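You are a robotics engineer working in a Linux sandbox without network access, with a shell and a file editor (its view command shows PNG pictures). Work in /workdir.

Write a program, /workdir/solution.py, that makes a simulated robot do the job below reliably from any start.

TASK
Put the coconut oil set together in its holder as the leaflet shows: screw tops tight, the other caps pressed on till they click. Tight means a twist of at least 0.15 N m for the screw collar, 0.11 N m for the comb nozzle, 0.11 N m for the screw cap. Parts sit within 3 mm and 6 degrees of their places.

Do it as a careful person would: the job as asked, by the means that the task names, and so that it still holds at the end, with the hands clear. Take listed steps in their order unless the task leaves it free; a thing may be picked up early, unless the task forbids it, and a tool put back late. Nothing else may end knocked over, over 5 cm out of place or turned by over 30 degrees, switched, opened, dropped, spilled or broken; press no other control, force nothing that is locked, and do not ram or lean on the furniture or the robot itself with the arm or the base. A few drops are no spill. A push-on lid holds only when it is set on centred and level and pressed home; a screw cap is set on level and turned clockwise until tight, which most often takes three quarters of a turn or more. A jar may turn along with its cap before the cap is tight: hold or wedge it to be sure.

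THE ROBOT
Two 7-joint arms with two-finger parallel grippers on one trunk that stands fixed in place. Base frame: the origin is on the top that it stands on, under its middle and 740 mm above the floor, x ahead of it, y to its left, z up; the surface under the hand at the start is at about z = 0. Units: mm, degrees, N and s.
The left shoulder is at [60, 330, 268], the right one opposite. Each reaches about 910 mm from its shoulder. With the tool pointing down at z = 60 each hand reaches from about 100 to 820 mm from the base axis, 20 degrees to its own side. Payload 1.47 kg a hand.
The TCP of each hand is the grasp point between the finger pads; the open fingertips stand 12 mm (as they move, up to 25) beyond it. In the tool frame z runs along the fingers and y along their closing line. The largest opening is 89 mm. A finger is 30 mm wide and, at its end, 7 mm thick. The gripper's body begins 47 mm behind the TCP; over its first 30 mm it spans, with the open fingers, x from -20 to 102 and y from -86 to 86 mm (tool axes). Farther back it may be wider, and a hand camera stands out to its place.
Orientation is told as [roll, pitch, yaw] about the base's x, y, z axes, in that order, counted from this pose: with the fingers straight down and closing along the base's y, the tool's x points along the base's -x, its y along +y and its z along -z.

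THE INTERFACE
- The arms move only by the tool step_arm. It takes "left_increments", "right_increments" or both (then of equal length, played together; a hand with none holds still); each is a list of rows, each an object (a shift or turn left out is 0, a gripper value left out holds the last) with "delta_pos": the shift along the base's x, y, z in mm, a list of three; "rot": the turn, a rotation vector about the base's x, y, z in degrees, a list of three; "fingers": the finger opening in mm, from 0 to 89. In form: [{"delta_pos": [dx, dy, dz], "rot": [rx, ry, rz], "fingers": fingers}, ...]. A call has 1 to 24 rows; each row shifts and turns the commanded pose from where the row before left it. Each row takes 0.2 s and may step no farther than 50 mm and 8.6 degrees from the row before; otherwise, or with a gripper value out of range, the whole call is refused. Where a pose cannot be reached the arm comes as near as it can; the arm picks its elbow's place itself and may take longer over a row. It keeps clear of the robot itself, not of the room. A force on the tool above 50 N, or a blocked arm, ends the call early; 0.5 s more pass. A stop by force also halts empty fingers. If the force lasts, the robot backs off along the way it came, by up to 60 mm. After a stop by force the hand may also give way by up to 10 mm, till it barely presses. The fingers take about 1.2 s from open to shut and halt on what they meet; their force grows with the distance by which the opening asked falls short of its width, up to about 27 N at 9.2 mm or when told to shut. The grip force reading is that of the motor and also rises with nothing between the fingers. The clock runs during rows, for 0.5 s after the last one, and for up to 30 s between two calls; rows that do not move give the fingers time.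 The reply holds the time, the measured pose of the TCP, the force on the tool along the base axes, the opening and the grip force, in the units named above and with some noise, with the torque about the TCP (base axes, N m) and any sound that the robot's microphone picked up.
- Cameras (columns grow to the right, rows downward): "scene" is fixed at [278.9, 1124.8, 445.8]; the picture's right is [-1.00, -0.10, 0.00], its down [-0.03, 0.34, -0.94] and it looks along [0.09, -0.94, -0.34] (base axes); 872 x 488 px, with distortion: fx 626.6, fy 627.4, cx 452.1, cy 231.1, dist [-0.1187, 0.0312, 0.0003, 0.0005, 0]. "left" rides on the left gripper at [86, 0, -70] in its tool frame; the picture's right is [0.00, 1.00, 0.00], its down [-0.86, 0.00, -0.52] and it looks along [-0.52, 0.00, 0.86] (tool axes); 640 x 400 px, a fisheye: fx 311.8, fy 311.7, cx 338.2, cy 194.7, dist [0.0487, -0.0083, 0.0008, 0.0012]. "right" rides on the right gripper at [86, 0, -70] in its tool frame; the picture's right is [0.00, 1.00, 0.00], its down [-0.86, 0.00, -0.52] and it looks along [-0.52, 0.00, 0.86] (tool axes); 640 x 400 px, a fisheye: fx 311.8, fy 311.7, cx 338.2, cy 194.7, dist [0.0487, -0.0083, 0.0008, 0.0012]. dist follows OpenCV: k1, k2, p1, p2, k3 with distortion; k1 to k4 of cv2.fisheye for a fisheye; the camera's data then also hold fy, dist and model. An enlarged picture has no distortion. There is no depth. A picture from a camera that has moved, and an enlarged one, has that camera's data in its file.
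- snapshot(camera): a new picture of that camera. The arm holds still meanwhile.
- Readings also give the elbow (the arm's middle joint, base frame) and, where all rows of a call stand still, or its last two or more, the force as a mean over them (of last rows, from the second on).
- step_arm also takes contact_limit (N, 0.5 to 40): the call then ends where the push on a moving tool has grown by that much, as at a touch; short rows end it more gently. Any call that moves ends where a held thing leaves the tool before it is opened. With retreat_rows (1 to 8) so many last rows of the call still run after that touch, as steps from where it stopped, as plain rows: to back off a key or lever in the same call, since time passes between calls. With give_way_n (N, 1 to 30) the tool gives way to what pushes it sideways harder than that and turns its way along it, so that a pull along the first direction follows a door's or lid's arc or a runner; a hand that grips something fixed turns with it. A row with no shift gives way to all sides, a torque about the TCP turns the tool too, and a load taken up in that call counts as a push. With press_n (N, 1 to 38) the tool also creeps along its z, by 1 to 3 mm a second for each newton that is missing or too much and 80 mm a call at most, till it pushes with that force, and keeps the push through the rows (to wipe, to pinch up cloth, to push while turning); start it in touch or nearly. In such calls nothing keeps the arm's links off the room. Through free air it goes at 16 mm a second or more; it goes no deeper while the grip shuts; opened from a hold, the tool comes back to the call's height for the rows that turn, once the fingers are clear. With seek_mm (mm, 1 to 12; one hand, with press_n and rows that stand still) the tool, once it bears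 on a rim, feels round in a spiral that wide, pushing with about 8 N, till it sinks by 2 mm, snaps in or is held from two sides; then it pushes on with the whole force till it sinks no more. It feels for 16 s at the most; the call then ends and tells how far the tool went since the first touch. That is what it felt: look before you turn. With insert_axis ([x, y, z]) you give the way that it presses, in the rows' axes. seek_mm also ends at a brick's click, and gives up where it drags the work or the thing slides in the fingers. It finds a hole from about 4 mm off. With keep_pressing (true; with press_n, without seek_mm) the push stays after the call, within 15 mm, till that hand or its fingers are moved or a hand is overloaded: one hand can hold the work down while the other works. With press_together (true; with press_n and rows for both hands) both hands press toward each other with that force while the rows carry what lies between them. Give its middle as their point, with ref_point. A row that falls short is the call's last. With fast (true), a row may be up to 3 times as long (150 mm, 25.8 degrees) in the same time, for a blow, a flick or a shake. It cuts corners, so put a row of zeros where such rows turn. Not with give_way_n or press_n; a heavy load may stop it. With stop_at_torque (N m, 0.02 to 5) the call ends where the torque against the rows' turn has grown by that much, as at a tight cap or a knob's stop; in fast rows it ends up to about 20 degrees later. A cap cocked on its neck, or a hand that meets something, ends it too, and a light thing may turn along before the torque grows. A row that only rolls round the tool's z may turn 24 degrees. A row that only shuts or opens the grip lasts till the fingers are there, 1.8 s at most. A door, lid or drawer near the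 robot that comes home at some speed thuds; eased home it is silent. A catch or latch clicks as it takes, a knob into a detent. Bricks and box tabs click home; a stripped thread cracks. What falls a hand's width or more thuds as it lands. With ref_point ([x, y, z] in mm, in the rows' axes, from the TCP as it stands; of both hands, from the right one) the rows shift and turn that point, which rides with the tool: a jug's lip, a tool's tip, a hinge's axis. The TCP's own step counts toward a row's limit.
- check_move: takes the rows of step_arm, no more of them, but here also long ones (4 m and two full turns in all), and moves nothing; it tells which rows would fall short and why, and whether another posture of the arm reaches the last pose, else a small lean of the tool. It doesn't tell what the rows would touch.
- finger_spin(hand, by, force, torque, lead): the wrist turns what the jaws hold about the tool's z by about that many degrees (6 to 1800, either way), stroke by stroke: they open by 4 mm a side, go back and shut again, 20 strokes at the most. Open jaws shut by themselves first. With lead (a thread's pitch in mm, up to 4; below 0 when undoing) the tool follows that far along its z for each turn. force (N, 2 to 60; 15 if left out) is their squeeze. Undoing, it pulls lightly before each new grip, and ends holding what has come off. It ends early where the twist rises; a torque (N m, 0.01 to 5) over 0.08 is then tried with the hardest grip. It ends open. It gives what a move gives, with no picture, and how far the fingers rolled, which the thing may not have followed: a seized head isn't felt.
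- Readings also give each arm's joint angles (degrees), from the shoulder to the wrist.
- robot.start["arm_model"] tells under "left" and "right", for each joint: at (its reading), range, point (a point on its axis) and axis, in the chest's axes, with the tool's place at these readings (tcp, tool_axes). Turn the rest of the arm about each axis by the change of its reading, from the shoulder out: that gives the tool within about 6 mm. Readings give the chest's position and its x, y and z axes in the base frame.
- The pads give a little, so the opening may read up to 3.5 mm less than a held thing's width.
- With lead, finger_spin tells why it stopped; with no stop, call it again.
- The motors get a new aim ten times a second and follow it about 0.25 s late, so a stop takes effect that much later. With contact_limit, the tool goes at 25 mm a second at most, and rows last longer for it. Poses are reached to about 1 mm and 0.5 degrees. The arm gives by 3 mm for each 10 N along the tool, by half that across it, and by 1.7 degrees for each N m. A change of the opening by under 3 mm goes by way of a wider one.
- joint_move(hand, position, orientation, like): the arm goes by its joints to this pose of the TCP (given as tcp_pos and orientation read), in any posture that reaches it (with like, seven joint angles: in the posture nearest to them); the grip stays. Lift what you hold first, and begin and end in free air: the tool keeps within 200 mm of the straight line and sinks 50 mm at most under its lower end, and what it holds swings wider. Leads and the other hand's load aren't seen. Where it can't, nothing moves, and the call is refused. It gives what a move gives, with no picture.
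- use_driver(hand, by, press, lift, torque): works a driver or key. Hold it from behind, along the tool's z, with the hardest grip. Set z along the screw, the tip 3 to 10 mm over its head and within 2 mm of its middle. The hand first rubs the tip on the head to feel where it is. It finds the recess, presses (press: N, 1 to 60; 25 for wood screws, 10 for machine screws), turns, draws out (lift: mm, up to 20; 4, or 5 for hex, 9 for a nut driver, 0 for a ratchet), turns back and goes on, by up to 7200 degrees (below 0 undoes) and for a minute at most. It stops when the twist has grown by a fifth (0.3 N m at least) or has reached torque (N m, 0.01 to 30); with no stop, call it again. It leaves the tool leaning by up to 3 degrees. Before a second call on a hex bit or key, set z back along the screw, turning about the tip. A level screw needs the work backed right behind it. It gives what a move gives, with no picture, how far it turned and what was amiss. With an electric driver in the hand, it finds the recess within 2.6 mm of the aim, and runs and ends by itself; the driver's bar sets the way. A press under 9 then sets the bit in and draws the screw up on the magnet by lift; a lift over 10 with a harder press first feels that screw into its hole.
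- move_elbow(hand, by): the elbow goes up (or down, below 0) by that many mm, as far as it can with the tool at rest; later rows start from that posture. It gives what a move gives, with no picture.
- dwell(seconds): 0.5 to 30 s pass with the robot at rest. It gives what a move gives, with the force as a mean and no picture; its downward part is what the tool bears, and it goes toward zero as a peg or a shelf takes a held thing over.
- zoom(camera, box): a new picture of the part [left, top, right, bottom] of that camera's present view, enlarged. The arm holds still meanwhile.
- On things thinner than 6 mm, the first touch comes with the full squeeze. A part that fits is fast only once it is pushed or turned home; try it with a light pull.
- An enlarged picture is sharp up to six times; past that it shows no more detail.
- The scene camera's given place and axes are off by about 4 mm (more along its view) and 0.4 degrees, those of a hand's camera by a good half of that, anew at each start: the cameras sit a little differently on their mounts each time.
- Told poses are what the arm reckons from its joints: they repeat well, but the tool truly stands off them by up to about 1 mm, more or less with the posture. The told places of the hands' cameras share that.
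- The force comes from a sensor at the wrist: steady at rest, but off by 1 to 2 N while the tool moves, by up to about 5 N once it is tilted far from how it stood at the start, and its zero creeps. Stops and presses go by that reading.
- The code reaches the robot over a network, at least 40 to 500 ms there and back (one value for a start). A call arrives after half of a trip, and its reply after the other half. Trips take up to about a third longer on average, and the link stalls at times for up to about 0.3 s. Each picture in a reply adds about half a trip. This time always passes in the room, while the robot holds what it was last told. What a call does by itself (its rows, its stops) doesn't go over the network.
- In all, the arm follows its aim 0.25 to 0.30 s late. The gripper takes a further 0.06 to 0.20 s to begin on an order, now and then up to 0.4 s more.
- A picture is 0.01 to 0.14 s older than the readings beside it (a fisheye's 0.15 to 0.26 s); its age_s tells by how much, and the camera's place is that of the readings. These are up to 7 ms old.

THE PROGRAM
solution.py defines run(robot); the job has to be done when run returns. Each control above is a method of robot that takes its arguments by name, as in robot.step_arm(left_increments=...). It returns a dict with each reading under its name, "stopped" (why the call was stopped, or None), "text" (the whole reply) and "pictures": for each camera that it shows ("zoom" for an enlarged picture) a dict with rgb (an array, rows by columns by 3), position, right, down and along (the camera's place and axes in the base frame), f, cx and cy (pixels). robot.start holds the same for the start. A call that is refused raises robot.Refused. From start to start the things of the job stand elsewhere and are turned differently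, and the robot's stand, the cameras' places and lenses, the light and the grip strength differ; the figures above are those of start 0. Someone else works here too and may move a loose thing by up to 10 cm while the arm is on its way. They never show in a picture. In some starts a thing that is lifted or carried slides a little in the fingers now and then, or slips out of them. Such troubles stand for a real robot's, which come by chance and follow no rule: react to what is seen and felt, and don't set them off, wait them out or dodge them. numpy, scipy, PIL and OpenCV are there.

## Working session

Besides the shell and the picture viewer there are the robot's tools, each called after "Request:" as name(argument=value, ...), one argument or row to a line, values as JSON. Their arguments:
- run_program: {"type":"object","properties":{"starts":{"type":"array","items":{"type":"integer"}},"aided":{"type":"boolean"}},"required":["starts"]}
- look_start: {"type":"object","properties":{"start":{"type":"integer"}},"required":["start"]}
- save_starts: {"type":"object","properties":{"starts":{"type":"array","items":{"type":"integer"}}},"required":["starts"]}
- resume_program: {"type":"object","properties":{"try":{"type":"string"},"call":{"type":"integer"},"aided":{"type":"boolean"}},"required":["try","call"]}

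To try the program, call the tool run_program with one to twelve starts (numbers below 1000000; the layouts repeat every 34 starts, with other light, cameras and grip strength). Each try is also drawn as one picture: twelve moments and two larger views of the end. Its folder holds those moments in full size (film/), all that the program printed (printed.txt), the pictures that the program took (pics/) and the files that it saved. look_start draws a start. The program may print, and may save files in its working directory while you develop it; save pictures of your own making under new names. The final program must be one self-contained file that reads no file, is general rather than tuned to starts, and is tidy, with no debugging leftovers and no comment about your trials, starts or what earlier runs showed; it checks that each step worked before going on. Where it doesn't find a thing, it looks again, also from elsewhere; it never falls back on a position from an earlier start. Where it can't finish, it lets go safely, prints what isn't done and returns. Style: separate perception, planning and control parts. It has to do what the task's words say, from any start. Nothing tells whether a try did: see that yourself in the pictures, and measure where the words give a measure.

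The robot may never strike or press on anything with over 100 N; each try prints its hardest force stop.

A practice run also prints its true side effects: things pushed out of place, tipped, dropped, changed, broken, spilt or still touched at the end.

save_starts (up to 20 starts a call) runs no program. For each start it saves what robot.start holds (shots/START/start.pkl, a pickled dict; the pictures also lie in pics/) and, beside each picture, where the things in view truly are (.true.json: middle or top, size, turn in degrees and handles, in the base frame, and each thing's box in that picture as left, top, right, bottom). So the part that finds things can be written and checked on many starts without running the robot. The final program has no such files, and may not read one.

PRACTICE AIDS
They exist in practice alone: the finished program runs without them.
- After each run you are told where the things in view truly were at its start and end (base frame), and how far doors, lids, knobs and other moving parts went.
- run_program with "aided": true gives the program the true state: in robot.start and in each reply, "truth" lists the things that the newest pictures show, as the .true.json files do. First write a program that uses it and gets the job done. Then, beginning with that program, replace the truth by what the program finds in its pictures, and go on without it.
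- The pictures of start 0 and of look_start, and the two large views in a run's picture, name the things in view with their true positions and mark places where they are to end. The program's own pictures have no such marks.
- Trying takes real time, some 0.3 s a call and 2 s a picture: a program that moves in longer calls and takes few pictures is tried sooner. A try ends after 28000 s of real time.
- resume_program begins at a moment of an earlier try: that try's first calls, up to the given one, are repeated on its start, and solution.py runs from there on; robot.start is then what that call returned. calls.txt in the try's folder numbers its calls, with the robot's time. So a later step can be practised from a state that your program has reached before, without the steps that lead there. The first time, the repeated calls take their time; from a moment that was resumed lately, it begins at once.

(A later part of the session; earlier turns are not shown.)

```bash
cd /workdir && cat src/40_* src/42_*
```

```text
# ======================================================================================
# Perception: finding things on the table by their colours
# ======================================================================================

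CELL = 4.0
WIDEST_ANGLE = 56.0


def large_parts(mask, least):
    labels = ndimage.label(mask)[0]
    return (np.bincount(labels.ravel()) > least)[labels] & (labels > 0)


class Table:
    """The rectangle of the table top, with a grid of cells on it."""

    def __init__(self, views):
        plane = np.stack(np.meshgrid(np.arange(-800, 1400, 8.0), np.arange(-1300, 1300, 8.0), [0], indexing="ij"), -1)[:, :, 0]
        seen = plane[large_parts(sum(view.sample(view.bare_table(), plane) for view in views) > 0, 500)]
        if len(seen) < 2000:
            raise Trouble("the table is not in sight")
        angles = np.arange(-45, 45, 0.5)
        yaw = min(angles, key=lambda a: np.prod(np.ptp(np.percentile(seen[::3] @ turn(UP * a), [0.3, 99.7], 0), axis=0)[:2]))
        low, high = np.percentile(seen @ turn(UP * yaw), [0.05, 99.95], 0)
        self.pose, self.half = Pose.upright(turn(UP * yaw) @ (low + high) / 2, yaw), (high - low)[:2] / 2
        along = [np.arange(-half, half, CELL) for half in self.half]
        self.cells = self.pose @ np.stack(np.meshgrid(*along, [0], indexing="ij"), -1)[:, :, 0]

    def walls(self):
        """Nothing is known to be free beyond the edges that lie ahead of the robot."""
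        edges = [(sign * self.pose.R[:, k], self.half[k]) for k in (0, 1) for sign in (-1, 1)]
        return [Wall(normal, normal @ self.pose.p + half - 20) for normal, half in edges if normal[0] > 0.5]

    def margin(self, points):
        """How far inside the table's edges the points lie."""
        return (self.half - np.abs((self.pose.inverse() @ points)[..., :2])).min(-1)

    def shadow(self, eye, outlines, z, stride=1):
        """Which cells, raised to the height z, are hidden from the eye by solids with these outlines."""
        mask = np.zeros(self.cells[::stride, ::stride].shape[:2], np.uint8)
        for points in outlines:
            points = points[points[:, 2] < eye[2] - 10]
            if len(points) > 2 and points[:, 2].max() > z:
                cast = eye + (points - eye) * ((eye[2] - z) / (eye[2] - np.maximum(points[:, 2:], z)))
                index = ((self.pose.inverse() @ cast)[:, :2] + self.half) / (CELL * stride)
                cv2.fillConvexPoly(mask, cv2.convexHull(np.round(index[:, ::-1]).astype(np.int32)), 1)
        return mask > 0


def sharpness(picture, points):
    """Pixels to the millimetre at these points; 0 where they are not in the picture."""
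    sight = points - picture.pose.p
    distance = np.linalg.norm(sight, axis=-1)
    ahead = sight @ picture.pose.R[:, 2] > distance * np.cos(np.radians(WIDEST_ANGLE))
    return picture.focus[0] / distance * (ahead & picture.inside(picture.project(points), 3))


class View:
    """A wide picture with its colours taken relative to the table's, and the outlines of the robot at that time."""

    def __init__(self, picture, tint, robot=(), trust=1.0):
        self.picture, self.robot, self.trust = picture, robot, trust
        self.tints = (tints(picture.rgb) - tint).astype(np.float16)
        self.layers = {}

    def sample(self, image, points):
        return cv2.remap(image, self.picture.project(points).astype(np.float32), None, cv2.INTER_LINEAR)

    def bare_table(self):
        """The large areas of the table's colour."""
        smooth = cv2.blur(self.tints.astype(np.float32), (3, 3))
        mask = cv2.morphologyEx((likeness(smooth, "table") > 0.5).astype(np.uint8), cv2.MORPH_OPEN, np.ones((5, 5)))
        return large_parts(mask, 0.015 * mask.size).astype(np.uint8)

    def layer(self, table, z):
        """The tints seen at the table's cells raised to the height z, and how much each of them counts."""
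        if z not in self.layers:
            eye, points = self.picture.pose.p, table.cells + UP * z
            behind = eye + (points - eye) * eye[2] / (eye[2] - z)
            weight = self.trust * sharpness(self.picture, points) ** 2 * np.where(table.margin(behind) > 10, 1, 0.1)
            weight[ndimage.binary_dilation(table.shadow(eye, self.robot, z), iterations=3)] = 0
            self.layers[z] = np.dstack([self.sample(self.tints.astype(np.float32), points), weight]).astype(np.float16)
        layer = self.layers[z].astype(np.float32)
        return layer[..., :3], layer[..., 3]


def disc(radius):
    return lambda x, y: np.hypot(x, y) - radius


def slab(x_half, y_from, y_to):
    return lambda x, y: np.maximum(np.abs(x) - x_half, np.maximum(y_from - y, y - y_to))


class Template(NamedTuple):
    """A thing's colour, and its cross sections as (height, distance from the section's rim)."""

    colour: str
    sections: tuple
    yaws: range = range(1)


TEMPLATES = {
    "leaflet": Template("pale", ((8, slab(210, -96, -40)), (60, slab(210, -67, -30)), (130, slab(210, -27, 4))), range(0, 360, 5)),
    "holder": Template("pale", ((8, slab(125, -40, 40)), (28, slab(125, -40, 40))), range(0, 180, 6)),
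    "block": Template("wood", ((28, slab(50, -20, 20)), (60, slab(50, -20, 20))), range(0, 180, 12)),
    "brown": Template("brown", ((8, disc(21)), (28, disc(21)))),
    "white": Template("pale", ((8, disc(18)), (28, disc(18)), (60, disc(18)))),
    "blue": Template("blue", ((8, disc(14)),)),
    "nozzle": Template("green", ((8, disc(12)),)),
    "hood": Template("orange", ((8, disc(12)), (28, disc(12)))),
    "collar": Template("gold", ((8, disc(12)),)),
    "tip": Template("red", ((8, disc(6)),)),
    "button": Template("dark", ((8, disc(8)),)),
    "roller": Template("pale", ((8, disc(7)),)),
    "cap": Template("pale", ((28, disc(10)),)),
    "pump": Template("pale", ((8, disc(7)),)),
}


def kernel(section, yaw):
    """Weights that average over a section, less half the average over a ring round it."""
    x, y = np.meshgrid(*[np.arange(-62, 63) * CELL] * 2, indexing="ij")
    c, s = level(yaw)[:2]
    distance = section(c * x + s * y, c * y - s * x)
    inside, ring = distance <= -1, (distance > 5) & (distance < 15)
    cut = 62 - int(np.maximum(np.abs(x), np.abs(y))[ring].max() / CELL)
    return (inside / inside.sum() - 0.5 * ring / ring.sum())[cut:125 - cut, cut:125 - cut].astype(np.float32)


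class Survey:
    """What some wide views together tell of the things on the table."""

    def __init__(self, table, views=()):
        self.table, self.views = table, list(views)

    def weights(self, z, known):
        """For each view the tints at the height z, and their weights where no known thing is in the way."""
        for view in self.views:
            seen, weight = view.layer(self.table, z)
            hidden = ndimage.binary_dilation(self.table.shadow(view.picture.pose.p, known, z), iterations=1)
            yield seen, weight * ~hidden

    def evidence(self, z, colour, known):
        """Positive where the views agree on the colour at the height z, negative where they see the table."""
        votes, total = 0.0, 0.02
        for seen, weight in self.weights(z, known):
            match, bare = likeness(seen, colour), likeness(seen, "table")
            votes, total = votes + weight * (match - bare), total + weight * (match + bare + 0.3)
        return votes / total

    def candidates(self, name, known, most=4):
        """The likeliest poses of a thing with their scores, best first."""
        template = TEMPLATES[name]
        layers = [(self.evidence(z, template.colour, known), section) for z, section in template.sections]
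        best, best_yaw = np.full(layers[0][0].shape, -np.inf, np.float32), np.zeros(layers[0][0].shape)
        for yaw in template.yaws:
            score = sum(cv2.filter2D(layer, -1, kernel(section, yaw), borderType=cv2.BORDER_CONSTANT)
                        for layer, section in layers) / len(layers)
            best_yaw[score > best] = yaw
            best = np.maximum(best, score)
        best[self.table.margin(self.table.cells) < 20] = -1
        peaks = np.argwhere(best == ndimage.maximum_filter(best, 9))
        peaks = sorted(map(tuple, peaks), key=lambda peak: -best[peak])[:most]
        return [(float(best[peak]), Pose.upright(self.table.cells[peak], self.table.pose.yaw + best_yaw[peak])) for peak in peaks]


# ======================================================================================
# Perception: telling and measuring things in enlarged pictures
# ======================================================================================

LEAST_SUPPORT = 0.42
TRACKED = 0.33
SURE = 0.55
LEAST_COLOUR = 0.2
YAW_PERIODS = {"holder": 360, "block": 180, "brown": 90, "white": 90, "blue": 90, "blue with roller": 90}
RESTING_TILTS = {"pump": (82,), "nozzle": (99,), "roller": (90, 137), **dict.fromkeys(POCKETS, (90,))}
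LEANING_TILTS = (35, 62, 115)


def is_upright(pose):
    return pose.tilt < 20


def is_inverted(pose):
    return pose.tilt > 160


def is_lying(pose):
    return not (is_upright(pose) or is_inverted(pose))


def resting_tilts(name):
    """The tilts, other than upright, at which a part comes to rest on level ground."""
    return RESTING_TILTS.get(name, (90, 180))


def attitudes(name, tilts):
    """A spread of attitudes with these tilts; the nozzle's comb points to one side."""
    return [turn(UP * yaw) @ turn([0, tilt, 0]) @ turn(UP * roll) for tilt in tilts for yaw in range(0, 360 if tilt < 180 else 1, 30)
            for roll in ((-100, 100) if name == "nozzle" else (0,))]


def resting(name, spot, attitude):
    """The pose of a part that rests in this attitude with its middle over a spot of the ground."""
    pose = Pose(spot - attitude @ SHAPES[name].middle, attitude)
    return pose.shifted(UP * (spot[2] - lowest(name, pose)))


def lowest(name, pose):
    return (pose @ SHAPES[name].corners)[:, 2].min()


class CloseUp:
    """An enlarged picture from a hand's camera; shifts are reckoned in the level axes of that hand."""

    def __init__(self, picture, tint, tool, opening):
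        self.picture, self.tint, self.tool = picture, tint, tool
        self.hand = hand_covers(tool, opening)
        self.axes = turn(UP * heading(np.cross(tool.R[:, 1], -UP)))

    def in_view(self, covers):
        """The hand, and those of the covers that may be in the picture."""
        spans = [self.picture.project(pose @ shape.corners[::3]) for shape, pose in covers]
        size = self.picture.width, self.picture.height
        return self.hand + [cover for cover, span in zip(covers, spans) if (span.max(0) > -30).all() and (span.min(0) - 30 < size).all()]

    def fitter(self, name, covers, axes=None):
        return Fitter(SHAPES[name], [(self.picture, self.in_view(covers))], self.axes if axes is None else axes)

    def colour_at(self, points, colour):
        pixels = self.picture.project(points).astype(np.float32)[None]
        patch = cv2.remap(cv2.blur(self.picture.rgb, (3, 3)), pixels, None, cv2.INTER_LINEAR, borderMode=cv2.BORDER_REPLICATE)
        return likeness(log_tints(patch[0]) - self.tint, colour)

    def colour_share(self, name, pose, covers):
        """How much of a thing's inside, as seen, has its colour."""
        rim = SHAPES[name].outline(pose, self.picture, self.in_view(covers), 120)[0]
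        if not len(rim):
            return 0.0
        core = np.outer(np.clip(rim[:, 2], 3, SHAPES[name].height - 3), UP)
        return float(self.colour_at(pose @ (0.6 * rim + 0.4 * core), TEMPLATES[name].colour).mean())

    def bears_out(self, name, fit, covers):
        """The bottles are told by their size, and the mirror-like cap has no colour; the rest need theirs."""
        return (fit.support > (LEAST_SUPPORT if name in PARTS else SURE) and fit.count > 60
                and (name in (*POCKETS, "cap") or self.colour_share(name, fit.pose, covers) > LEAST_COLOUR))

    def comb_turned(self, pose):
        """The nozzle's pose, turned about its axis to where its teeth are seen: against the ground, or as stripes."""
        picture, eye = self.picture, self.picture.pose.p
        stem = Shape(SHAPES["nozzle"].pieces[:3])
        teeth = np.array([(x, 0, z) for x in np.linspace(6.5, 22, 9) for z in np.linspace(26, 55, 16)])
        stripes = np.array([cv2.dilate(edges, np.ones((5, 5))) for edges in picture.directed_edges])

        def evidence(turned):
            points = turned @ teeth
            pixels = picture.project(points)
            along, upward = (picture.project(points + axis) - pixels for axis in (turned.R[:, 0], turned.R[:, 2]))
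            area = np.abs(along[:, 0] * upward[:, 1] - along[:, 1] * upward[:, 0]) / np.square(along).sum(1).max() + 0.1
            seen = picture.inside(pixels) & ~np.any([shape.hides(place, points, eye, 0.3) for shape, place in self.hand + [(stem, pose)]], 0)
            column, row = np.round(pixels * seen[:, None]).astype(int).T
            striped = stripes[np.round(heading(along) / 22.5 + 4).astype(int) % 8, row, column]
            free = ~stem.hides(pose, eye + 1.5 * (points - eye), eye, 0.5)
            cue = self.colour_at(points, "green") * np.where(free, 0.6 + 0.4 * striped, striped) - 0.3
            return (seen * np.sqrt(area) * cue * np.linalg.norm(along, axis=1) * np.where(teeth[:, 0] < 21, 1, -1)).sum()

        return max((pose @ Pose.upright((0, 0, 0), yaw) for yaw in range(0, 360, 4)), key=evidence)

    def track(self, name, pose, covers, reach, turn_by=0.0):
        """The fit of a thing that stands or lies within `reach` mm and `turn_by` degrees of this pose."""
        turn_by = turn_by if name in YAW_PERIODS or is_lying(pose) else 0.0
        step = max(0.6, reach / 9, np.ptp(SHAPES[name].corners) / 150)
        fitter, span = self.fitter(name, covers), (reach, reach, 0, 0, 0, turn_by)
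        fit = fitter.find(pose, span, step)
        if name == "nozzle" and fit.support > LEAST_SUPPORT / 2:
            fit = fitter.refine(self.comb_turned(fit.pose), span, step)
        return fit

    def in_hand(self, name, pose):
        """The fit of a held part that has not tilted in the fingers; it is taken to have slid only if that fits far better."""
        fitter, square = self.fitter(name, []), name in POCKETS
        kept = fitter.find(pose, (3, 1, 0, 0, 0, 0), 0.6, (3, 1, 0, 0, 0, square))
        sunk = fitter.find(pose, (4, 0, 4.2, 0, 0, 0), 0.6, (4, 1, 4, 0, 0, square))
        return sunk if sunk.support > kept.support + (0.0 if square else 0.1) else kept

    def slid(self, name, pose):
        """The fit of a held part that may have slid or tilted between the fingers."""
        return self.fitter(name, []).find(pose, (8, 0, 10, 0, 20, 0), 1.0, (6, 1, 8, 1, 15, name in POCKETS))

    def seated(self, name, seat, covers):
        """The fit of a part that stands on its seat or somewhat higher."""
        return self.fitter(name, covers).find(seat, (1.2, 1.2, 8, 0, 0, 0), 0.6, (1, 1, 8, 0, 0, name in POCKETS))

    def _fallen(self, name, spot, covers, tilts, free):
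        """The best fits of a part that lies near a spot at one of these tilts, or at any tilt near them if `free`."""
        fitter, reach = self.fitter(name, covers), 14 + SHAPES[name].height / 3
        roughs = [fitter.search(resting(name, spot, attitude), np.array([reach, reach, 0, 0, 0, 12]), reach / 11, 1)[0]
                  for attitude in attitudes(name, tilts)]
        fits = []
        for rough in sorted(roughs, key=lambda fit: fit.support * np.sqrt(fit.count))[-6:]:
            fit = fitter.refine(rough.pose, (5, 5, 0, 0, 0, 20), 3)
            if free:
                pose = fitter.refine(fit.pose, (5, 5, 5, 20, 20, 20), 3).pose
                fit = self.track(name, resting(name, np.r_[(pose @ SHAPES[name].middle)[:2], spot[2]], pose.R), covers, 8, 6)
            fits.append(fit)
        return fits

    def identify(self, name, guess, covers, fallen=False):
        """The pose of the thing if it stands near the guess, or has `fallen` there; else None."""
        if name in ("holder", "block"):
            fits = [self.track(name, guess @ Pose.upright((0, 0, 0), yaw), covers, 16, 8) for yaw in range(0, YAW_PERIODS[name], 180)]
        else:
            fits = [self.track(name, Pose.upright(guess.p, yaw), covers, 14, 15) for yaw in range(0, YAW_PERIODS.get(name, 1), 30)]
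        if fallen:
            fits += self._fallen(name, guess.p, covers, resting_tilts(name), False)
        fit = self._likeliest(fits)
        fit = self._likeliest([fit, self.track(name, fit.pose, covers, 14, 8)])
        if fallen and fit.support < SURE + 0.15:
            leaning = self._likeliest(self._fallen(name, guess.p, covers, resting_tilts(name)[:1] + LEANING_TILTS, True))
            fit = leaning if leaning.support > max(fit.support + 0.08, SURE - 0.05) else fit
        return fit.pose if self.bears_out(name, fit, covers) else None

    @staticmethod
    def _likeliest(fits):
        return max(fits, key=lambda fit: fit.support * min(fit.count / 120, 1))
```

```bash
cd /workdir && cat src/50_* src/52_* src/56_*
```

```text
# ======================================================================================
# Planning
# ======================================================================================

TRAVEL_GAP = 18.0
INWARD_LIMIT = 70.0
LINK_SHARES = ((0, 0.0), (0, 1.0), (1, 0.5), (2, 0.0), (2, 0.5), (3, 0.0), (3, 0.5), (4, 0.0), (4, 0.5), (5, 0.0),
               (5, 0.5), (6, 0.0), (6, 0.5), (7, 0.0), (7, 0.33), (7, 0.67), (8, 0.0), (8, 0.33), (8, 0.67),
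               (9, 0.0), (9, 1.0), (10, 0.5))


class Body:
    """One arm with its fingers at some opening and perhaps a load, among obstacles."""

    def __init__(self, chain, solids, opening, load=None):
        self.chain, self.solids = chain, solids
        self.balls = hand_balls(float(round(opening)))
        self.own = len(self.balls)
        if load is not None:
            self.balls = np.vstack([self.balls, load])
        self.link, self.share = np.array(LINK_SHARES).T
        self.link = self.link.astype(int)

    def hand_gap(self, p, R):
        """The room round the hand alone, for many tool poses."""
        centres = np.einsum("nij,mj->nmi", R, self.balls[:, :3]) + p[:, None]
        radii = self.balls[:, 3]
        over_table = centres[..., 2] - radii + np.where(radii < 8, 22.0, -4.0)
        over_table[:, self.own:] = (centres[..., 2] - radii)[:, self.own:]
        return np.minimum(over_table.min(1), self._least(centres, radii, self.solids))

    def _spheres(self, q):
        """The tool's positions and axes, the links as capsules, and spheres (centres, radii) that fill the links."""
        p, R, (starts, ends, radii) = self.chain.links(q)
        centres = starts[:, self.link] + self.share[:, None] * (ends - starts)[:, self.link]
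        return p, R, (starts, ends, radii), (centres, radii[self.link])

    def gap_to(self, q, solids):
        """The least distance between the arm and these solids, for many postures."""
        p, R, _, (centres, sizes) = self._spheres(q)
        hand = np.einsum("nij,mj->nmi", R, self.balls[:, :3]) + p[:, None]
        return self._least(np.concatenate([centres, hand], 1), np.r_[sizes, self.balls[:, 3]], solids)

    def gap(self, q):
        """The least distance between the arm and anything else, for many postures."""
        p, R, (starts, ends, radii), (centres, sizes) = self._spheres(q)
        others = [s for s in self.solids if s.distance(self.chain.shoulder - 100 * UP) > 0]
        gap = np.minimum(self.hand_gap(p, R), (centres[..., 2] - sizes).min(1) - 20)
        gap = np.minimum(gap, self._least(centres[:, self.link < 4], sizes[self.link < 4], others))
        gap = np.minimum(gap, self._least(centres[:, self.link >= 4], sizes[self.link >= 4], self.solids))
        big = self.balls[self.balls[:, 3] >= 7]
        far = np.concatenate([centres[:, self.link >= 8], np.einsum("nij,mj->nmi", R, big[:, :3]) + p[:, None]], 1)
        far_sizes = np.r_[sizes[self.link >= 8], big[:, 3]]
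        for i in range(5):
            apart = segment_distance(far, starts[:, i, None], ends[:, i, None]) - far_sizes - radii[i] - SELF_GAP
            gap = np.minimum(gap, apart.min(1))
        return gap

    @staticmethod
    def _least(centres, radii, solids, enough=60.0):
        middle = centres.mean(1)
        reach = (np.linalg.norm(centres - middle[:, None], axis=2) + radii).max(1)
        gap = np.full(len(centres), enough)
        for solid in solids:
            near = solid.distance(middle) - reach < gap
            if near.any():
                gap[near] = np.minimum(gap[near], (solid.distance(centres[near]) - radii).min(1))
        return gap

    def follow(self, tracks, swings=(0,), start=None):
        """Tries every track of tool poses, with the elbow swung in several ways or from one posture.

        Returns (score, gap, track's index, postures), best first, of those that can be followed.
        """
        p = np.array([[pose.p for pose in track] for track in tracks])
        R = np.array([[pose.R for pose in track] for track in tracks])
        room = self.hand_gap(p.reshape(-1, 3), R.reshape(-1, 3, 3)).reshape(len(tracks), -1).min(1)
        tries = [(i, swing) for i in np.flatnonzero(room > 0) for swing in swings]
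        if not tries:
            return []
        index, swing = np.array(tries).T
        q = np.array([self.chain.seed(tracks[i][0], s) if start is None else start for i, s in tries])
        alive, gap, postures = np.arange(len(q)), np.full(len(q), np.inf), np.zeros((len(q), p.shape[1], 7))
        for k in range(p.shape[1]):
            postures[alive, k], reached = self.chain.solve(p[index[alive], k], R[index[alive], k], q[alive])
            alive = alive[reached & ((k == 0) | (np.abs(postures[alive, k] - q[alive]).max(1) < 50))]
            if not len(alive):
                return []
            q = postures[:, k]
            gap[alive] = np.minimum(gap[alive], self.gap(q[alive]))
            alive = alive[gap[alive] > 0]
            if not len(alive):
                return []
        slack = np.minimum(postures - self.chain.low, self.chain.high - postures).min(1)
        strain = np.maximum(0, [15, 10, 15, 8, 15, 15, 45] - slack).sum(1) + np.maximum(0, 45 - postures[:, :, 3].min(1))
        strain += 0.5 * np.maximum(0, postures[:, :, 0].max(1) - INWARD_LIMIT)
        score = np.minimum(gap, 25) - 0.4 * strain - 0.1 * np.abs(swing) - 0.01 * np.abs(postures[:, 0, 6])
        return sorted(((score[i], gap[i], index[i], postures[i]) for i in alive), key=lambda option: -option[0])


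class Router:
    """Finds a way between two postures by growing a tree from each; `up` (tool frame) is to stay upright."""

    def __init__(self, body, start, goal, up=None):
        self.body, self.chain, self.up = body, body.chain, up
        self.ends = np.array([start, goal], float)
        self.end_gaps = body.gap(self.ends) - 2
        self.need = TRAVEL_GAP

    @staticmethod
    def _apart(a, b):
        return np.linalg.norm((a - b) * [1, 1, 0.6, 0.7, 0.4, 0.3, 0.25], axis=-1)

    def _sweep(self, a, b):
        """Postures close enough together to stand for the joint motion from a to b."""
        p, R = self.chain.forward(np.linspace(a, b, 7))[:2]
        marks = np.stack([p, p - 250 * R[:, :, 2], p + 100 * R[:, :, 0]])
        length = max(np.linalg.norm(np.diff(marks, axis=1), axis=2).sum(1).max(), 3 * np.abs(b - a)[:3].max())
        return np.linspace(a, b, int(length / 14) + 3)

    def _allowed(self, q):
        need = np.minimum((self.end_gaps + 0.1 * self._apart(q[:, None], self.ends)).min(1), self.need)
        upright = self.up is None or (self.chain.forward(q)[1] @ self.up)[:, 2] > 0.9
        return (self.body.gap(q) >= need) & upright

    def _advance(self, starts, goals):
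        """How far the arm gets from each start towards its goal: the posture, and the share of the way."""
        sweeps = [self._sweep(a, b) for a, b in zip(starts, goals)]
        allowed = np.split(self._allowed(np.vstack(sweeps)), np.cumsum([len(sweep) for sweep in sweeps]))
        steps = [len(ok) - 1 if ok.all() else max(np.argmin(ok) - 2, 0) for ok in allowed[:-1]]
        return [(sweep[k], k / (len(sweep) - 1)) for sweep, k in zip(sweeps, steps)]

    def _detours(self, count=900):
        """Free postures round the straight way, at first near it and then ever farther off."""
        chance, wide = np.random.default_rng(0), np.linspace(0.1, 1.2, count)[:, None]
        shares = np.clip(chance.uniform(-0.2, 1.2, count), 0, 1)
        seeds = self.ends[0] + np.outer(shares, self.ends[1] - self.ends[0])
        seeds += wide * chance.uniform(-1, 1, (count, 7)) * [50, 40, 50, 50, 0, 0, 140]
        p, R = self.chain.forward(seeds)[:2]
        p[:, 2] = np.maximum(p[:, 2], 170) + chance.uniform(0, 120, count)
        leans = np.interp(shares, [0, 1], [self.chain.pose(q).lean for q in self.ends])
        R = np.array([Pose.tool(UP, facing, lean).R for facing, lean in zip(heading(np.cross(R[:, :, 1], -UP)), leans)])
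        q, reached = self.chain.solve(p, R, seeds, 12)
        return q[reached][self._allowed(q[reached])]

    def _grow(self, tree, goals):
        """Adds branches, each a path from the root, towards the goals; returns them with the shares of the way."""
        tips = np.array([branch[-1] for branch in tree])
        stems = [tree[np.argmin(self._apart(tips, goal))] for goal in goals]
        grown = [(stem + [q], share) for stem, (q, share) in zip(stems, self._advance([stem[-1] for stem in stems], goals))]
        tree += [branch for branch, share in grown if share > 0]
        return grown

    def _shortened(self, path):
        if len(path) < 2:
            return []
        shares = [share for _, share in self._advance([path[0]] * len(path[1:]), path[1:])]
        farthest = 1 + max((k for k, share in enumerate(shares) if share == 1), default=0)
        return [path[farthest]] + self._shortened(path[farthest:])

    def route(self):
        """The postures to pass through, or None."""
        if self._advance(self.ends[:1], self.ends[1:])[0][1] == 1:
            return list(self.ends[1:])
        trees, detours = [[[end]] for end in self.ends], self._detours()
        for k, first in enumerate(range(0, len(detours), 8)):
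            self.need = max(TRAVEL_GAP - 0.4 * k, 6.0)
            grown = [branch for branch, _ in self._grow(trees[k % 2], detours[first:first + 8])]
            joined = self._grow(trees[1 - k % 2], [branch[-1] for branch in grown])
            paths = [one + other[-2::-1] for one, (other, share) in zip(grown, joined) if share == 1]
            if paths:
                path = min(paths, key=lambda path: self._apart(np.array(path[1:]), np.array(path[:-1])).sum())
                return self._shortened(path[::-1] if k % 2 else path)
        return None


class World:
    """Where the things are, as far as they have been found."""

    def __init__(self, table):
        self.table = table
        self.places, self.lost_near = {}, {}

    def covers(self, skip=()):
        return [(SHAPES[name], pose) for name, pose in self.places.items() if name not in skip]

    def solids(self, skip=()):
        """All that an arm has to keep clear of, besides the robot."""
        return self.table.walls() + [piece.solid(pose, 6.0 if name == "leaflet" else 1.0) for name, pose in self.places.items()
                                     if name not in skip for piece in SHAPES[name].pieces]

    def blanket(self):
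        """A layer over the table in which a thing may stand that has not been seen there."""
        return Wall(-UP, -100.0 if "leaflet" in self.places else -280.0)

    def seat(self, name):
        """The pose of a part that is home."""
        part = PARTS[name]
        return self.places[part.onto] @ Pose((POCKETS.get(name, (0,))[0], 0, part.seat))

    def is_over_its_seat(self, name):
        if not {name, PARTS[name].onto} <= self.places.keys():
            return False
        offset = self.places[name].p - self.seat(name).p
        return np.hypot(*offset[:2]) < 5 and -4 < offset[2] < 16 and self.places[name].tilt < 20

    def in_line_with(self, point):
        """The parts whose feet lie straight above or below a point."""
        return [name for name, pose in self.places.items() if name in PARTS and np.linalg.norm((pose.p - point)[:2]) < 8]

    def top(self, names):
        return max((self.places[name] @ SHAPES[name].corners)[:, 2].max() for name in names)

    def borne_by(self, name):
        """The parts that stand in or on a thing, and those that stand on them."""
        borne = [other for other, part in PARTS.items() if part.onto == name and self.is_over_its_seat(other)]
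        return borne + [further for other in borne for further in self.borne_by(other)]

    def move(self, name, pose):
        """Notes a thing's new place; what it bears goes with it."""
        if name in self.places:
            change = pose @ self.places[name].inverse()
            self.places.update({other: change @ self.places[other] for other in self.borne_by(name)})
        self.places[name] = pose

    def lose(self, name, near):
        """Notes that a thing is not where it was thought to be."""
        self.places.pop(name, None)
        self.lost_near[name] = near


COARSE = 6
SHARP_ENOUGH = 0.55


class Viewpoint(NamedTuple):
    hand: str
    q: np.ndarray
    tool: Pose


def list_viewpoints(planner):
    """Postures from which a hand's camera looks down on the table or across it."""
    viewpoints = []
    for hand, chain in planner.chains.items():
        body = planner.body(hand, HALF_OPEN, travelling=True)
        tools = [Pose.tool((chain.shoulder + reach * level(a)) * [1, 1, 0] + UP * z, a + roll, lean)
                 for a in range(-150, 151, 25) for reach in (270, 410, 550) for roll in (0, -90, 90)
                 for z, lean in ((330, 25), (250, -5))]
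        viewpoints += [Viewpoint(hand, q[0], tools[i]) for score, gap, i, q in body.follow([[tool] for tool in tools])
                       if gap > 30 and score > 15 and q[0, 0] < INWARD_LIMIT + 10]
    return viewpoints


def best_viewpoint(viewpoints, table, wanted, camera_at, outlines_at):
    """The index of the viewpoint that shows the most of what is wanted (a map of the table), or None."""
    cells = table.cells[::COARSE, ::COARSE] + UP * 8

    def gains(viewpoint):
        return wanted * np.clip(sharpness(camera_at(viewpoint), cells) / (1.2 * SHARP_ENOUGH), 0, 1) ** 4

    def value(i):
        hidden = table.shadow(camera_at(viewpoints[i]).pose.p, outlines_at(viewpoints[i]), 8, COARSE)
        return gains(viewpoints[i])[~ndimage.binary_dilation(hidden)].sum()

    best, best_value = None, 0.5
    bounds = [gains(viewpoint).sum() for viewpoint in viewpoints]
    for i in np.argsort(bounds)[::-1][:80]:
        if bounds[i] < 1.15 * best_value:
            break
        best_value, best = max((best_value, best), (value(i), i), key=lambda pair: pair[0])
    return best
```

```bash
cd /workdir && cat src/54_*
```

```text
SWINGS = (0, -30, 30, -60, 60)
SPARE_OPENING = 14.0
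ROLL_LIMIT = 152.0
TRAVEL_HEIGHT = 122.0
SLIDE_ROOM = 22.0
HOVER = {"roller": 22.0, "nozzle": 20.0}
LEANS = (0, -15, 15, -30, 30, 45, -45, 60, 70)
RAISING_LEANS = (55, 62, 48, -42, -32)
GOOD_SCORE = 3.0


class Move(NamedTuple):
    """A way to a tool pose: from a height at which the arm may travel to a hover, and on in a straight line."""

    hand: str
    high: Pose
    hover: Pose
    goal: Pose
    postures: np.ndarray
    score: float


class Leg(NamedTuple):
    """How a part is picked up, and where it is then set down on the table unless it goes to its seat."""

    name: str
    pick: Move
    spot: np.ndarray | None
    score: float


def other_hand(hand):
    return HANDS[1 - HANDS.index(hand)]


def regrip_opening(name):
    return 50.0 if name == "nozzle" else PARTS[name].width + 10


def fitting_leans(name):
    return LEANS[:1] if PARTS[name].how == "screw" else LEANS[:5]


def ways_to_pick(pose):
    """The leans, each with how shy the grasp is, for moving a part elsewhere; the plainest come first."""
    if is_upright(pose):
        return [(lean, shy) for shy in (0, 1) for lean in LEANS]
    flat = [(lean, shy) for shy in (0, 1, -1) for lean in LEANS[:5]]
    return [(lean, 0) for lean in RAISING_LEANS] + flat * is_lying(pose)


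def grips(name, opening):
    return -4.0 < opening - PARTS[name].width < 2.0


def bearing(pose):
    """How a part is turned on the table."""
    return heading(pose.R[:, 2]) if is_lying(pose) else pose.yaw


def clear_of_comb(comb, most):
    """How far back, at `most`, the fingers should turn so as not to shut on a comb that is turned by `comb` against them."""
    angles = np.arange(0, most + 1, 3.0)
    askew = np.abs(wrap(angles - comb, 180))
    return angles[np.argmax(np.where(askew < 26, angles - 2 * askew, -100))]


def grasp(name, pose, facing, lean, shy=0):
    """The tool pose that grips a part, reckoned from the fingertips' lower corner.

    A `shy` grasp takes less of a standing part, and takes a lying one nearer to its top (1) or its foot (-1).
    """
    part, height = PARTS[name], SHAPES[name].height
    tool = Pose.tool((0, 0, 0), facing, lean)
    side = -np.sign(lean) or 1.0
    if is_lying(pose):
        along = part.waist + shy * (height / 4.5 if name in POCKETS else 6)
        if abs(lean) > 30:
            cos, sin = level(abs(lean))[:2]
            along = np.clip(2 * FINGER_HALF_WIDTH * cos + 1, along, along + (part.width / 2 - 1) * cos / sin)
        corner = pose @ (0, 0, along)
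        corner[2] = max(1.0, corner[2] - 14)
    else:
        corner = pose @ (0, 0, part.reach if is_upright(pose) else height - 3)
        corner += shy * (side * level(facing) * 9 * (1 - abs(lean) / 90) + UP * np.clip(part.waist - part.reach - 8, 0, 5))
    corner += side * level(facing) * FINGER_HALF_WIDTH * max(0.0, 1 - abs(lean) / 45)
    return tool.shifted(corner - tool @ (side * FINGER_HALF_WIDTH, 0, fingertip(part.width)))


def centred(name, grip):
    """A part's pose in the tool frame once the fingers have pushed it to their middle and turned it square."""
    if name in POCKETS:
        side = max((sign * grip.R[:, k] for k in (0, 1) for sign in (-1, 1)), key=lambda axis: axis[1])
        grip = grip.turned(np.degrees(np.cross(side, (0, 1, 0))), grip @ (0, 0, PARTS[name].waist))
    return grip.shifted([0, -(grip @ (0, 0, PARTS[name].waist))[1], 0])


def facings(name, pose, lean):
    """The headings that the camera may have in a grasp; a lying part is gripped so that it can be raised."""
    if is_lying(pose):
        return bearing(pose) + np.array([180 * (lean > 0)] if lean else [0, 180])
    if name == "nozzle":
        return pose.yaw + np.add.outer([0, 180], [0, -13, 13, -26, 26]).ravel()
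    return pose.yaw + np.arange(0, 360, 90 if name in POCKETS else 15)


def load_balls(name, grip):
    """Balls (x, y, z, radius) that fill a held part, in the tool frame."""
    corners = SHAPES[name].corners
    radius = np.hypot(corners[:, 0], corners[:, 1]).max()
    heights = np.linspace(radius / 2, SHAPES[name].height - radius / 2, 5)
    return np.c_[grip @ np.outer(heights, UP), np.full(5, radius)]


def lowest_finger_point(tool, opening):
    return (tool @ [(x, 0, fingertip(opening)) for x in (-FINGER_HALF_WIDTH, FINGER_HALF_WIDTH)])[:, 2].min()


def between(a, b):
    return Pose((a.p + b.p) / 2, a.R)


def best_of(options):
    return max(filter(None, options), key=lambda option: option.score, default=None)


def first_good(options):
    """The first option that is good enough, or else the best."""
    poor = []
    for option in filter(None, options):
        if option.score > GOOD_SCORE:
            return option
        poor.append(option)
    return best_of(poor)


class Planner:
    """Chooses hands, grasps and postures. The hand that is not at work waits in one of its resting postures."""

    def __init__(self, world, chains):
        self.world, self.chains = world, chains
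        self.stand = stand_solids([chain.shoulder for chain in chains.values()])
        self.rests = {hand: self._rests(hand) for hand in HANDS}
        self.failures = []

    def body(self, hand, opening, skip=(), load=None, others=(), travelling=False):
        """The arm among its obstacles; of the other arm, only the column and shoulder count unless `others` are given."""
        shoulder = self.chains[other_hand(hand)].shoulder
        others = [Capsule(shoulder * [1, 1, 0], shoulder, 52, COLUMN_GAP), *(others or [Capsule(shoulder, shoulder + 60 * UP, 52, SELF_GAP)])]
        solids = self.world.solids(skip) + self.stand + others + [self.world.blanket()] * travelling
        return Body(self.chains[hand], solids, opening, load)

    def _rests(self, hand):
        """Postures with the hand high up round its own shoulder, each with the arm's solids."""
        chain, rests = self.chains[hand], []
        body = Body(chain, self.world.table.walls() + self.stand + [Wall(-UP, -290.0)], FULL_OPENING)
        for azimuth in range(30, -150, -20):
            a = chain.sense * azimuth
            found = body.follow([[Pose.tool(chain.shoulder + reach * level(a) + UP * rise, a)]
                                 for reach, rise in ((230, 170), (410, 110))])
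            found = [q[0] for _, gap, _, q in found if gap > 25]
            if rests and not found:
                break
            rests += found
        return [(q, chain.solids(q, FULL_OPENING)) for q in rests]

    def room(self, hand, postures, solids):
        """How far these postures of an arm stay from the solids."""
        return Body(self.chains[hand], [], FULL_OPENING).gap_to(np.atleast_2d(postures), solids).min()

    def rests_for(self, hand, postures, now, way=None):
        """The other arm's resting postures that leave room for these postures, and best for the way there too."""
        way = postures if way is None else way
        rated = [(0.1 * np.abs(q - now)[:4].sum() - min(self.room(hand, way, solids), 60), q)
                 for q, solids in self.rests[other_hand(hand)] if self.room(hand, postures, solids) > 0]
        return [q for _, q in sorted(rated, key=lambda entry: entry[0])]

    def _distrust(self, hand, goal):
        """How much it speaks against a move that one like it has failed before."""
        return sum(4.0 + 9.0 * (np.linalg.norm(turn_vector(goal.R @ failed.goal.R.T)) < 25) for failed in self.failures
                   if failed.hand == hand and np.linalg.norm((goal.p - failed.goal.p)[:2]) < 25)

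    def _best(self, hand, body, hovers, goals, rise, bonus=0.0):
        """The best of the ways to these goals; `rise` is how far over its goal a way has to begin."""
        options = body.follow([[hover, between(hover, goal), goal] for hover, goal in zip(hovers, goals)], SWINGS)
        distrust = np.array([self._distrust(hand, goal) for goal in goals])
        bonus = bonus - distrust
        options = sorted((option for option in options if distrust[option[2]] < 25), key=lambda option: -option[0] - bonus[option[2]])
        asides = [np.zeros(3)] + [80 * level(a) for a in range(0, 360, 45)]
        moves = []
        for score, _, i, postures in options[:10]:
            if moves and best_of(moves).score > score + bonus[i] - 3:
                break
            hover, goal = hovers[i], goals[i]
            highs = [hover.shifted(aside + UP * max(goal.p[2] + rise - hover.p[2], 0)) for aside in asides]
            ups = body.follow([[between(hover, high), high] for high in highs], start=postures[0])
            if ups:
                up_score, _, k, up = max(ups, key=lambda option: min(option[0], score) - 8 * (option[2] > 0))
                postures = np.vstack([up[::-1], postures])
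                room = max(self.room(hand, postures, solids) for _, solids in self.rests[other_hand(hand)])
                if room > 4:
                    moves.append(Move(hand, highs[k], hover, goal, postures, min(score, up_score + 5, room - 15) + bonus[i]))
        return best_of(moves)

    def pick(self, hand, name, pose, lean=0.0, shy=0):
        """The best way to take hold of a part, or None."""
        opening = PARTS[name].width + SPARE_OPENING
        goals = [grasp(name, pose, facing, lean, shy) for facing in facings(name, pose, lean)]
        depth = (pose @ SHAPES[name].corners)[:, 2].max() + 20 - lowest_finger_point(goals[0], opening)
        if name == "pump" and is_upright(pose):
            hovers = [goal.shifted(UP * 66) for goal in goals]
        else:
            hovers = [goal.shifted(-goal.R[:, 2] * depth) for goal in goals]
        body = self.body(hand, opening, [name] + self.world.in_line_with(pose.p))
        askew = np.abs(wrap(facings(name, pose, lean) - pose.yaw, 180)) if name == "nozzle" and is_upright(pose) else 0
        return self._best(hand, body, hovers, goals, TRAVEL_HEIGHT - lowest(name, pose), -0.1 * askew - 2 * abs(shy))

    def put(self, hand, name, grip, places, clear, skip=(), bonus=0.0):
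        """The best way to bring a held part down into one of these poses from above the height `clear`, or None."""
        goals = [place @ grip.inverse() for place in places]
        low = lowest(name, places[0])
        body = self.body(hand, PARTS[name].width + SPARE_OPENING, [name, *skip])
        hovers = [goal.shifted(UP * (clear - low)) for goal in goals]
        return self._best(hand, body, hovers, goals, max(TRAVEL_HEIGHT, clear + SLIDE_ROOM) - low, bonus)

    def fit(self, hand, name, grip):
        """The best way to bring a held part down to its seat, or None."""
        seat = self.world.seat(name)
        stack = [other for other in self.world.in_line_with(seat.p) if other != name]
        clear = self.world.top(stack + ["holder"]) + HOVER.get(name, 14.0)
        places = [Pose.upright(seat.p, seat.yaw + yaw) for yaw in range(0, 360, 90 if name in POCKETS else 15)]
        if PARTS[name].how != "screw":
            return self.put(hand, name, grip, places, clear, stack)
        moves = [self.put(hand, name, grip, places[k:k + 6], clear, stack) for k in range(0, len(places), 6)]
        return best_of(self._wound_back(move, name) for move in moves if move)

    def set_down(self, hand, name, grip, spot):
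        """The best way to stand a held part on the table, or else to lay it there so that a new grip can raise it."""
        attitude, lay = np.eye(3), grip.R[2, 2] > -0.3
        if lay:
            under = np.cross(grip.R[1], UP)
            under *= np.sign(under @ grip.R[2])
            attitude = turn([0, resting_tilts(name)[0], 0]) @ turn(UP * -heading(under))
        places = [Pose(spot, turn(UP * yaw) @ attitude) for yaw in range(0, 360, 30)]
        fingers = lowest_finger_point(places[0] @ grip.inverse(), PARTS[name].width)
        lift = max(-lowest(name, places[0]), 1.0 - fingers)
        places = [place.shifted(UP * lift) for place in places]
        bonus = np.array([-20.0 * (lay and not self.pick(hand, name, place, RAISING_LEANS[0])) for place in places])
        return self.put(hand, name, grip, places, lift + 35, bonus=bonus)

    def regrip(self, name):
        """The best way to take hold of a part that is on its seat, or None."""
        pose = self.world.places[name]
        return first_good(best_of(self.pick(hand, name, pose, lean) for hand in HANDS) for lean in fitting_leans(name))

    def leg(self, name):
        """The next leg of a part's way to its seat, or None."""
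        pose = self.world.places[name]
        fits = functools.cache(lambda hand, lean: self.fit(hand, name, grasp(name, Pose(), 0, lean).inverse()))
        picks = functools.cache(lambda hand, lean, shy: self.pick(hand, name, pose, lean, shy))

        def direct(hand, lean):
            pick = is_upright(pose) and fits(hand, lean) and picks(hand, lean, 0)
            return Leg(name, pick, None, min(fits(hand, lean).score, pick.score)) if pick else None

        def options():
            for lean in fitting_leans(name):
                yield best_of(direct(hand, lean) for hand in HANDS)
                fit = best_of(fits(hand, lean) for hand in HANDS)
                if fit and name != "pump" and not (direct(fit.hand, lean) and direct(fit.hand, lean).score == fit.score):
                    relay = first_good(self._relay(name, best_of(picks(hand, *way) for hand in HANDS), fit.hand, lean)
                                       for way in ways_to_pick(pose))
                    yield relay and relay._replace(score=min(relay.score, fit.score) - 0.5)

        if name == "pump" and is_lying(pose):
            return (first_good(self._raised(name, picks(hand, lean, 0)) for lean in RAISING_LEANS for hand in HANDS)
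                    or self._aside(name, [way for way in ways_to_pick(pose) if abs(way[0]) < 20]))
        return first_good(options())

    def clearing(self, name):
        """A leg that takes a loose neighbour out of the way of a part, or None."""
        places = self.world.places
        apart = {other: np.linalg.norm(pose.p - places[name] @ SHAPES[name].middle) for other, pose in places.items()
                 if other in PARTS and other not in (name, "pump") and not self.world.is_over_its_seat(other)}
        legs = (self._aside(other, ways_to_pick(places[other])) for other in sorted(apart, key=apart.get) if apart[other] < 120)
        return next(filter(None, legs), None)

    def _aside(self, name, ways):
        """A leg to any free spot."""
        pose = self.world.places[name]
        pick = first_good(best_of(self.pick(hand, name, pose, *way) for hand in HANDS) for way in ways)
        return pick and Leg(name, pick, self.free_spots(pose.p, pick.hand)[0], pick.score)

    def _raised(self, name, pick):
        """A leg straight to the seat, for a lying part that cannot stand on the table."""
        fit = pick and self.fit(pick.hand, name, pick.goal.inverse() @ self.world.places[name])
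        return fit and Leg(name, pick, None, min(pick.score, fit.score))

    def _relay(self, name, pick, next_hand, next_lean):
        """A leg to a free spot from which the hand that can fit the part can pick it up."""
        pose = self.world.places[name]
        for spot in self.free_spots(pose.p, pick.hand, next_hand)[:6] if pick else ():
            put = self.set_down(pick.hand, name, pick.goal.inverse() @ pose, spot)
            again = put and self.pick(next_hand, name, Pose(spot), next_lean)
            if again and min(put.score, again.score) > GOOD_SCORE:
                return Leg(name, pick, spot, pick.score)
        return None

    def free_spots(self, near, *hands):
        """Clear places on the table that suit these hands, the best first."""
        cells = self.world.table.cells[::12, ::12].reshape(-1, 3)
        solids = self.world.solids() + self.stand
        room = np.min([solid.distance(cells + UP * z) for solid in solids for z in (10, 90)], 0)
        room = np.minimum(room, self.world.table.margin(cells) - 40)
        offsets = [(cells - self.chains[hand].shoulder)[:, :2] for hand in hands]
        strain = sum(np.abs(np.linalg.norm(v, axis=1) - 420) + 10 * np.maximum(np.abs(heading(v)) - INWARD_LIMIT, 0) for v in offsets)
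        cost = strain / len(hands) + 0.1 * np.linalg.norm(cells - near, axis=1) - 2 * np.minimum(room, 130)
        return [cells[i] for i in np.argsort(cost) if room[i] > 50]

    def roll_range(self, hand, name, q, others=()):
        """How far the wrist can turn clockwise, and how far back, with the fingers open for a new grip."""
        chain = self.chains[hand]
        body = self.body(hand, regrip_opening(name), self.world.in_line_with(chain.pose(q).p) + [name], others=others)
        sign = -np.sign(chain.forward(q)[3][0, 6, 2])
        ranges = []
        for direction in (sign, -sign):
            rolls = np.arange(0, ROLL_LIMIT - direction * q[6], 6.0)
            free = body.gap(q + np.outer(direction * rolls, np.eye(7)[6])) > 4 if len(rolls) else []
            ranges.append(6.0 * max(np.cumprod(free).sum() - 1, 0))
        return ranges

    def _wound_back(self, move, name):
        """The same move with the wrist turned back as far as it can, to leave room for screwing."""
        ahead, back = np.min([self.roll_range(move.hand, name, q) for q in move.postures[[0, 2, -1]]], 0)
        spare = max(back - 12, 0)
        high, hover, goal = (pose.turned(UP * spare, pose.p) for pose in (move.high, move.hover, move.goal))
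        roll = np.eye(7)[6] * np.sign(self.chains[move.hand].forward(move.postures[0])[3][0, 6, 2])
        postures = np.vstack([move.postures + spare * roll, move.postures[-1] - np.outer(np.linspace(-back, ahead, 7), roll)])
        return Move(move.hand, high, hover, goal, postures, move.score + 0.1 * min(ahead + back - 200, 40))
```

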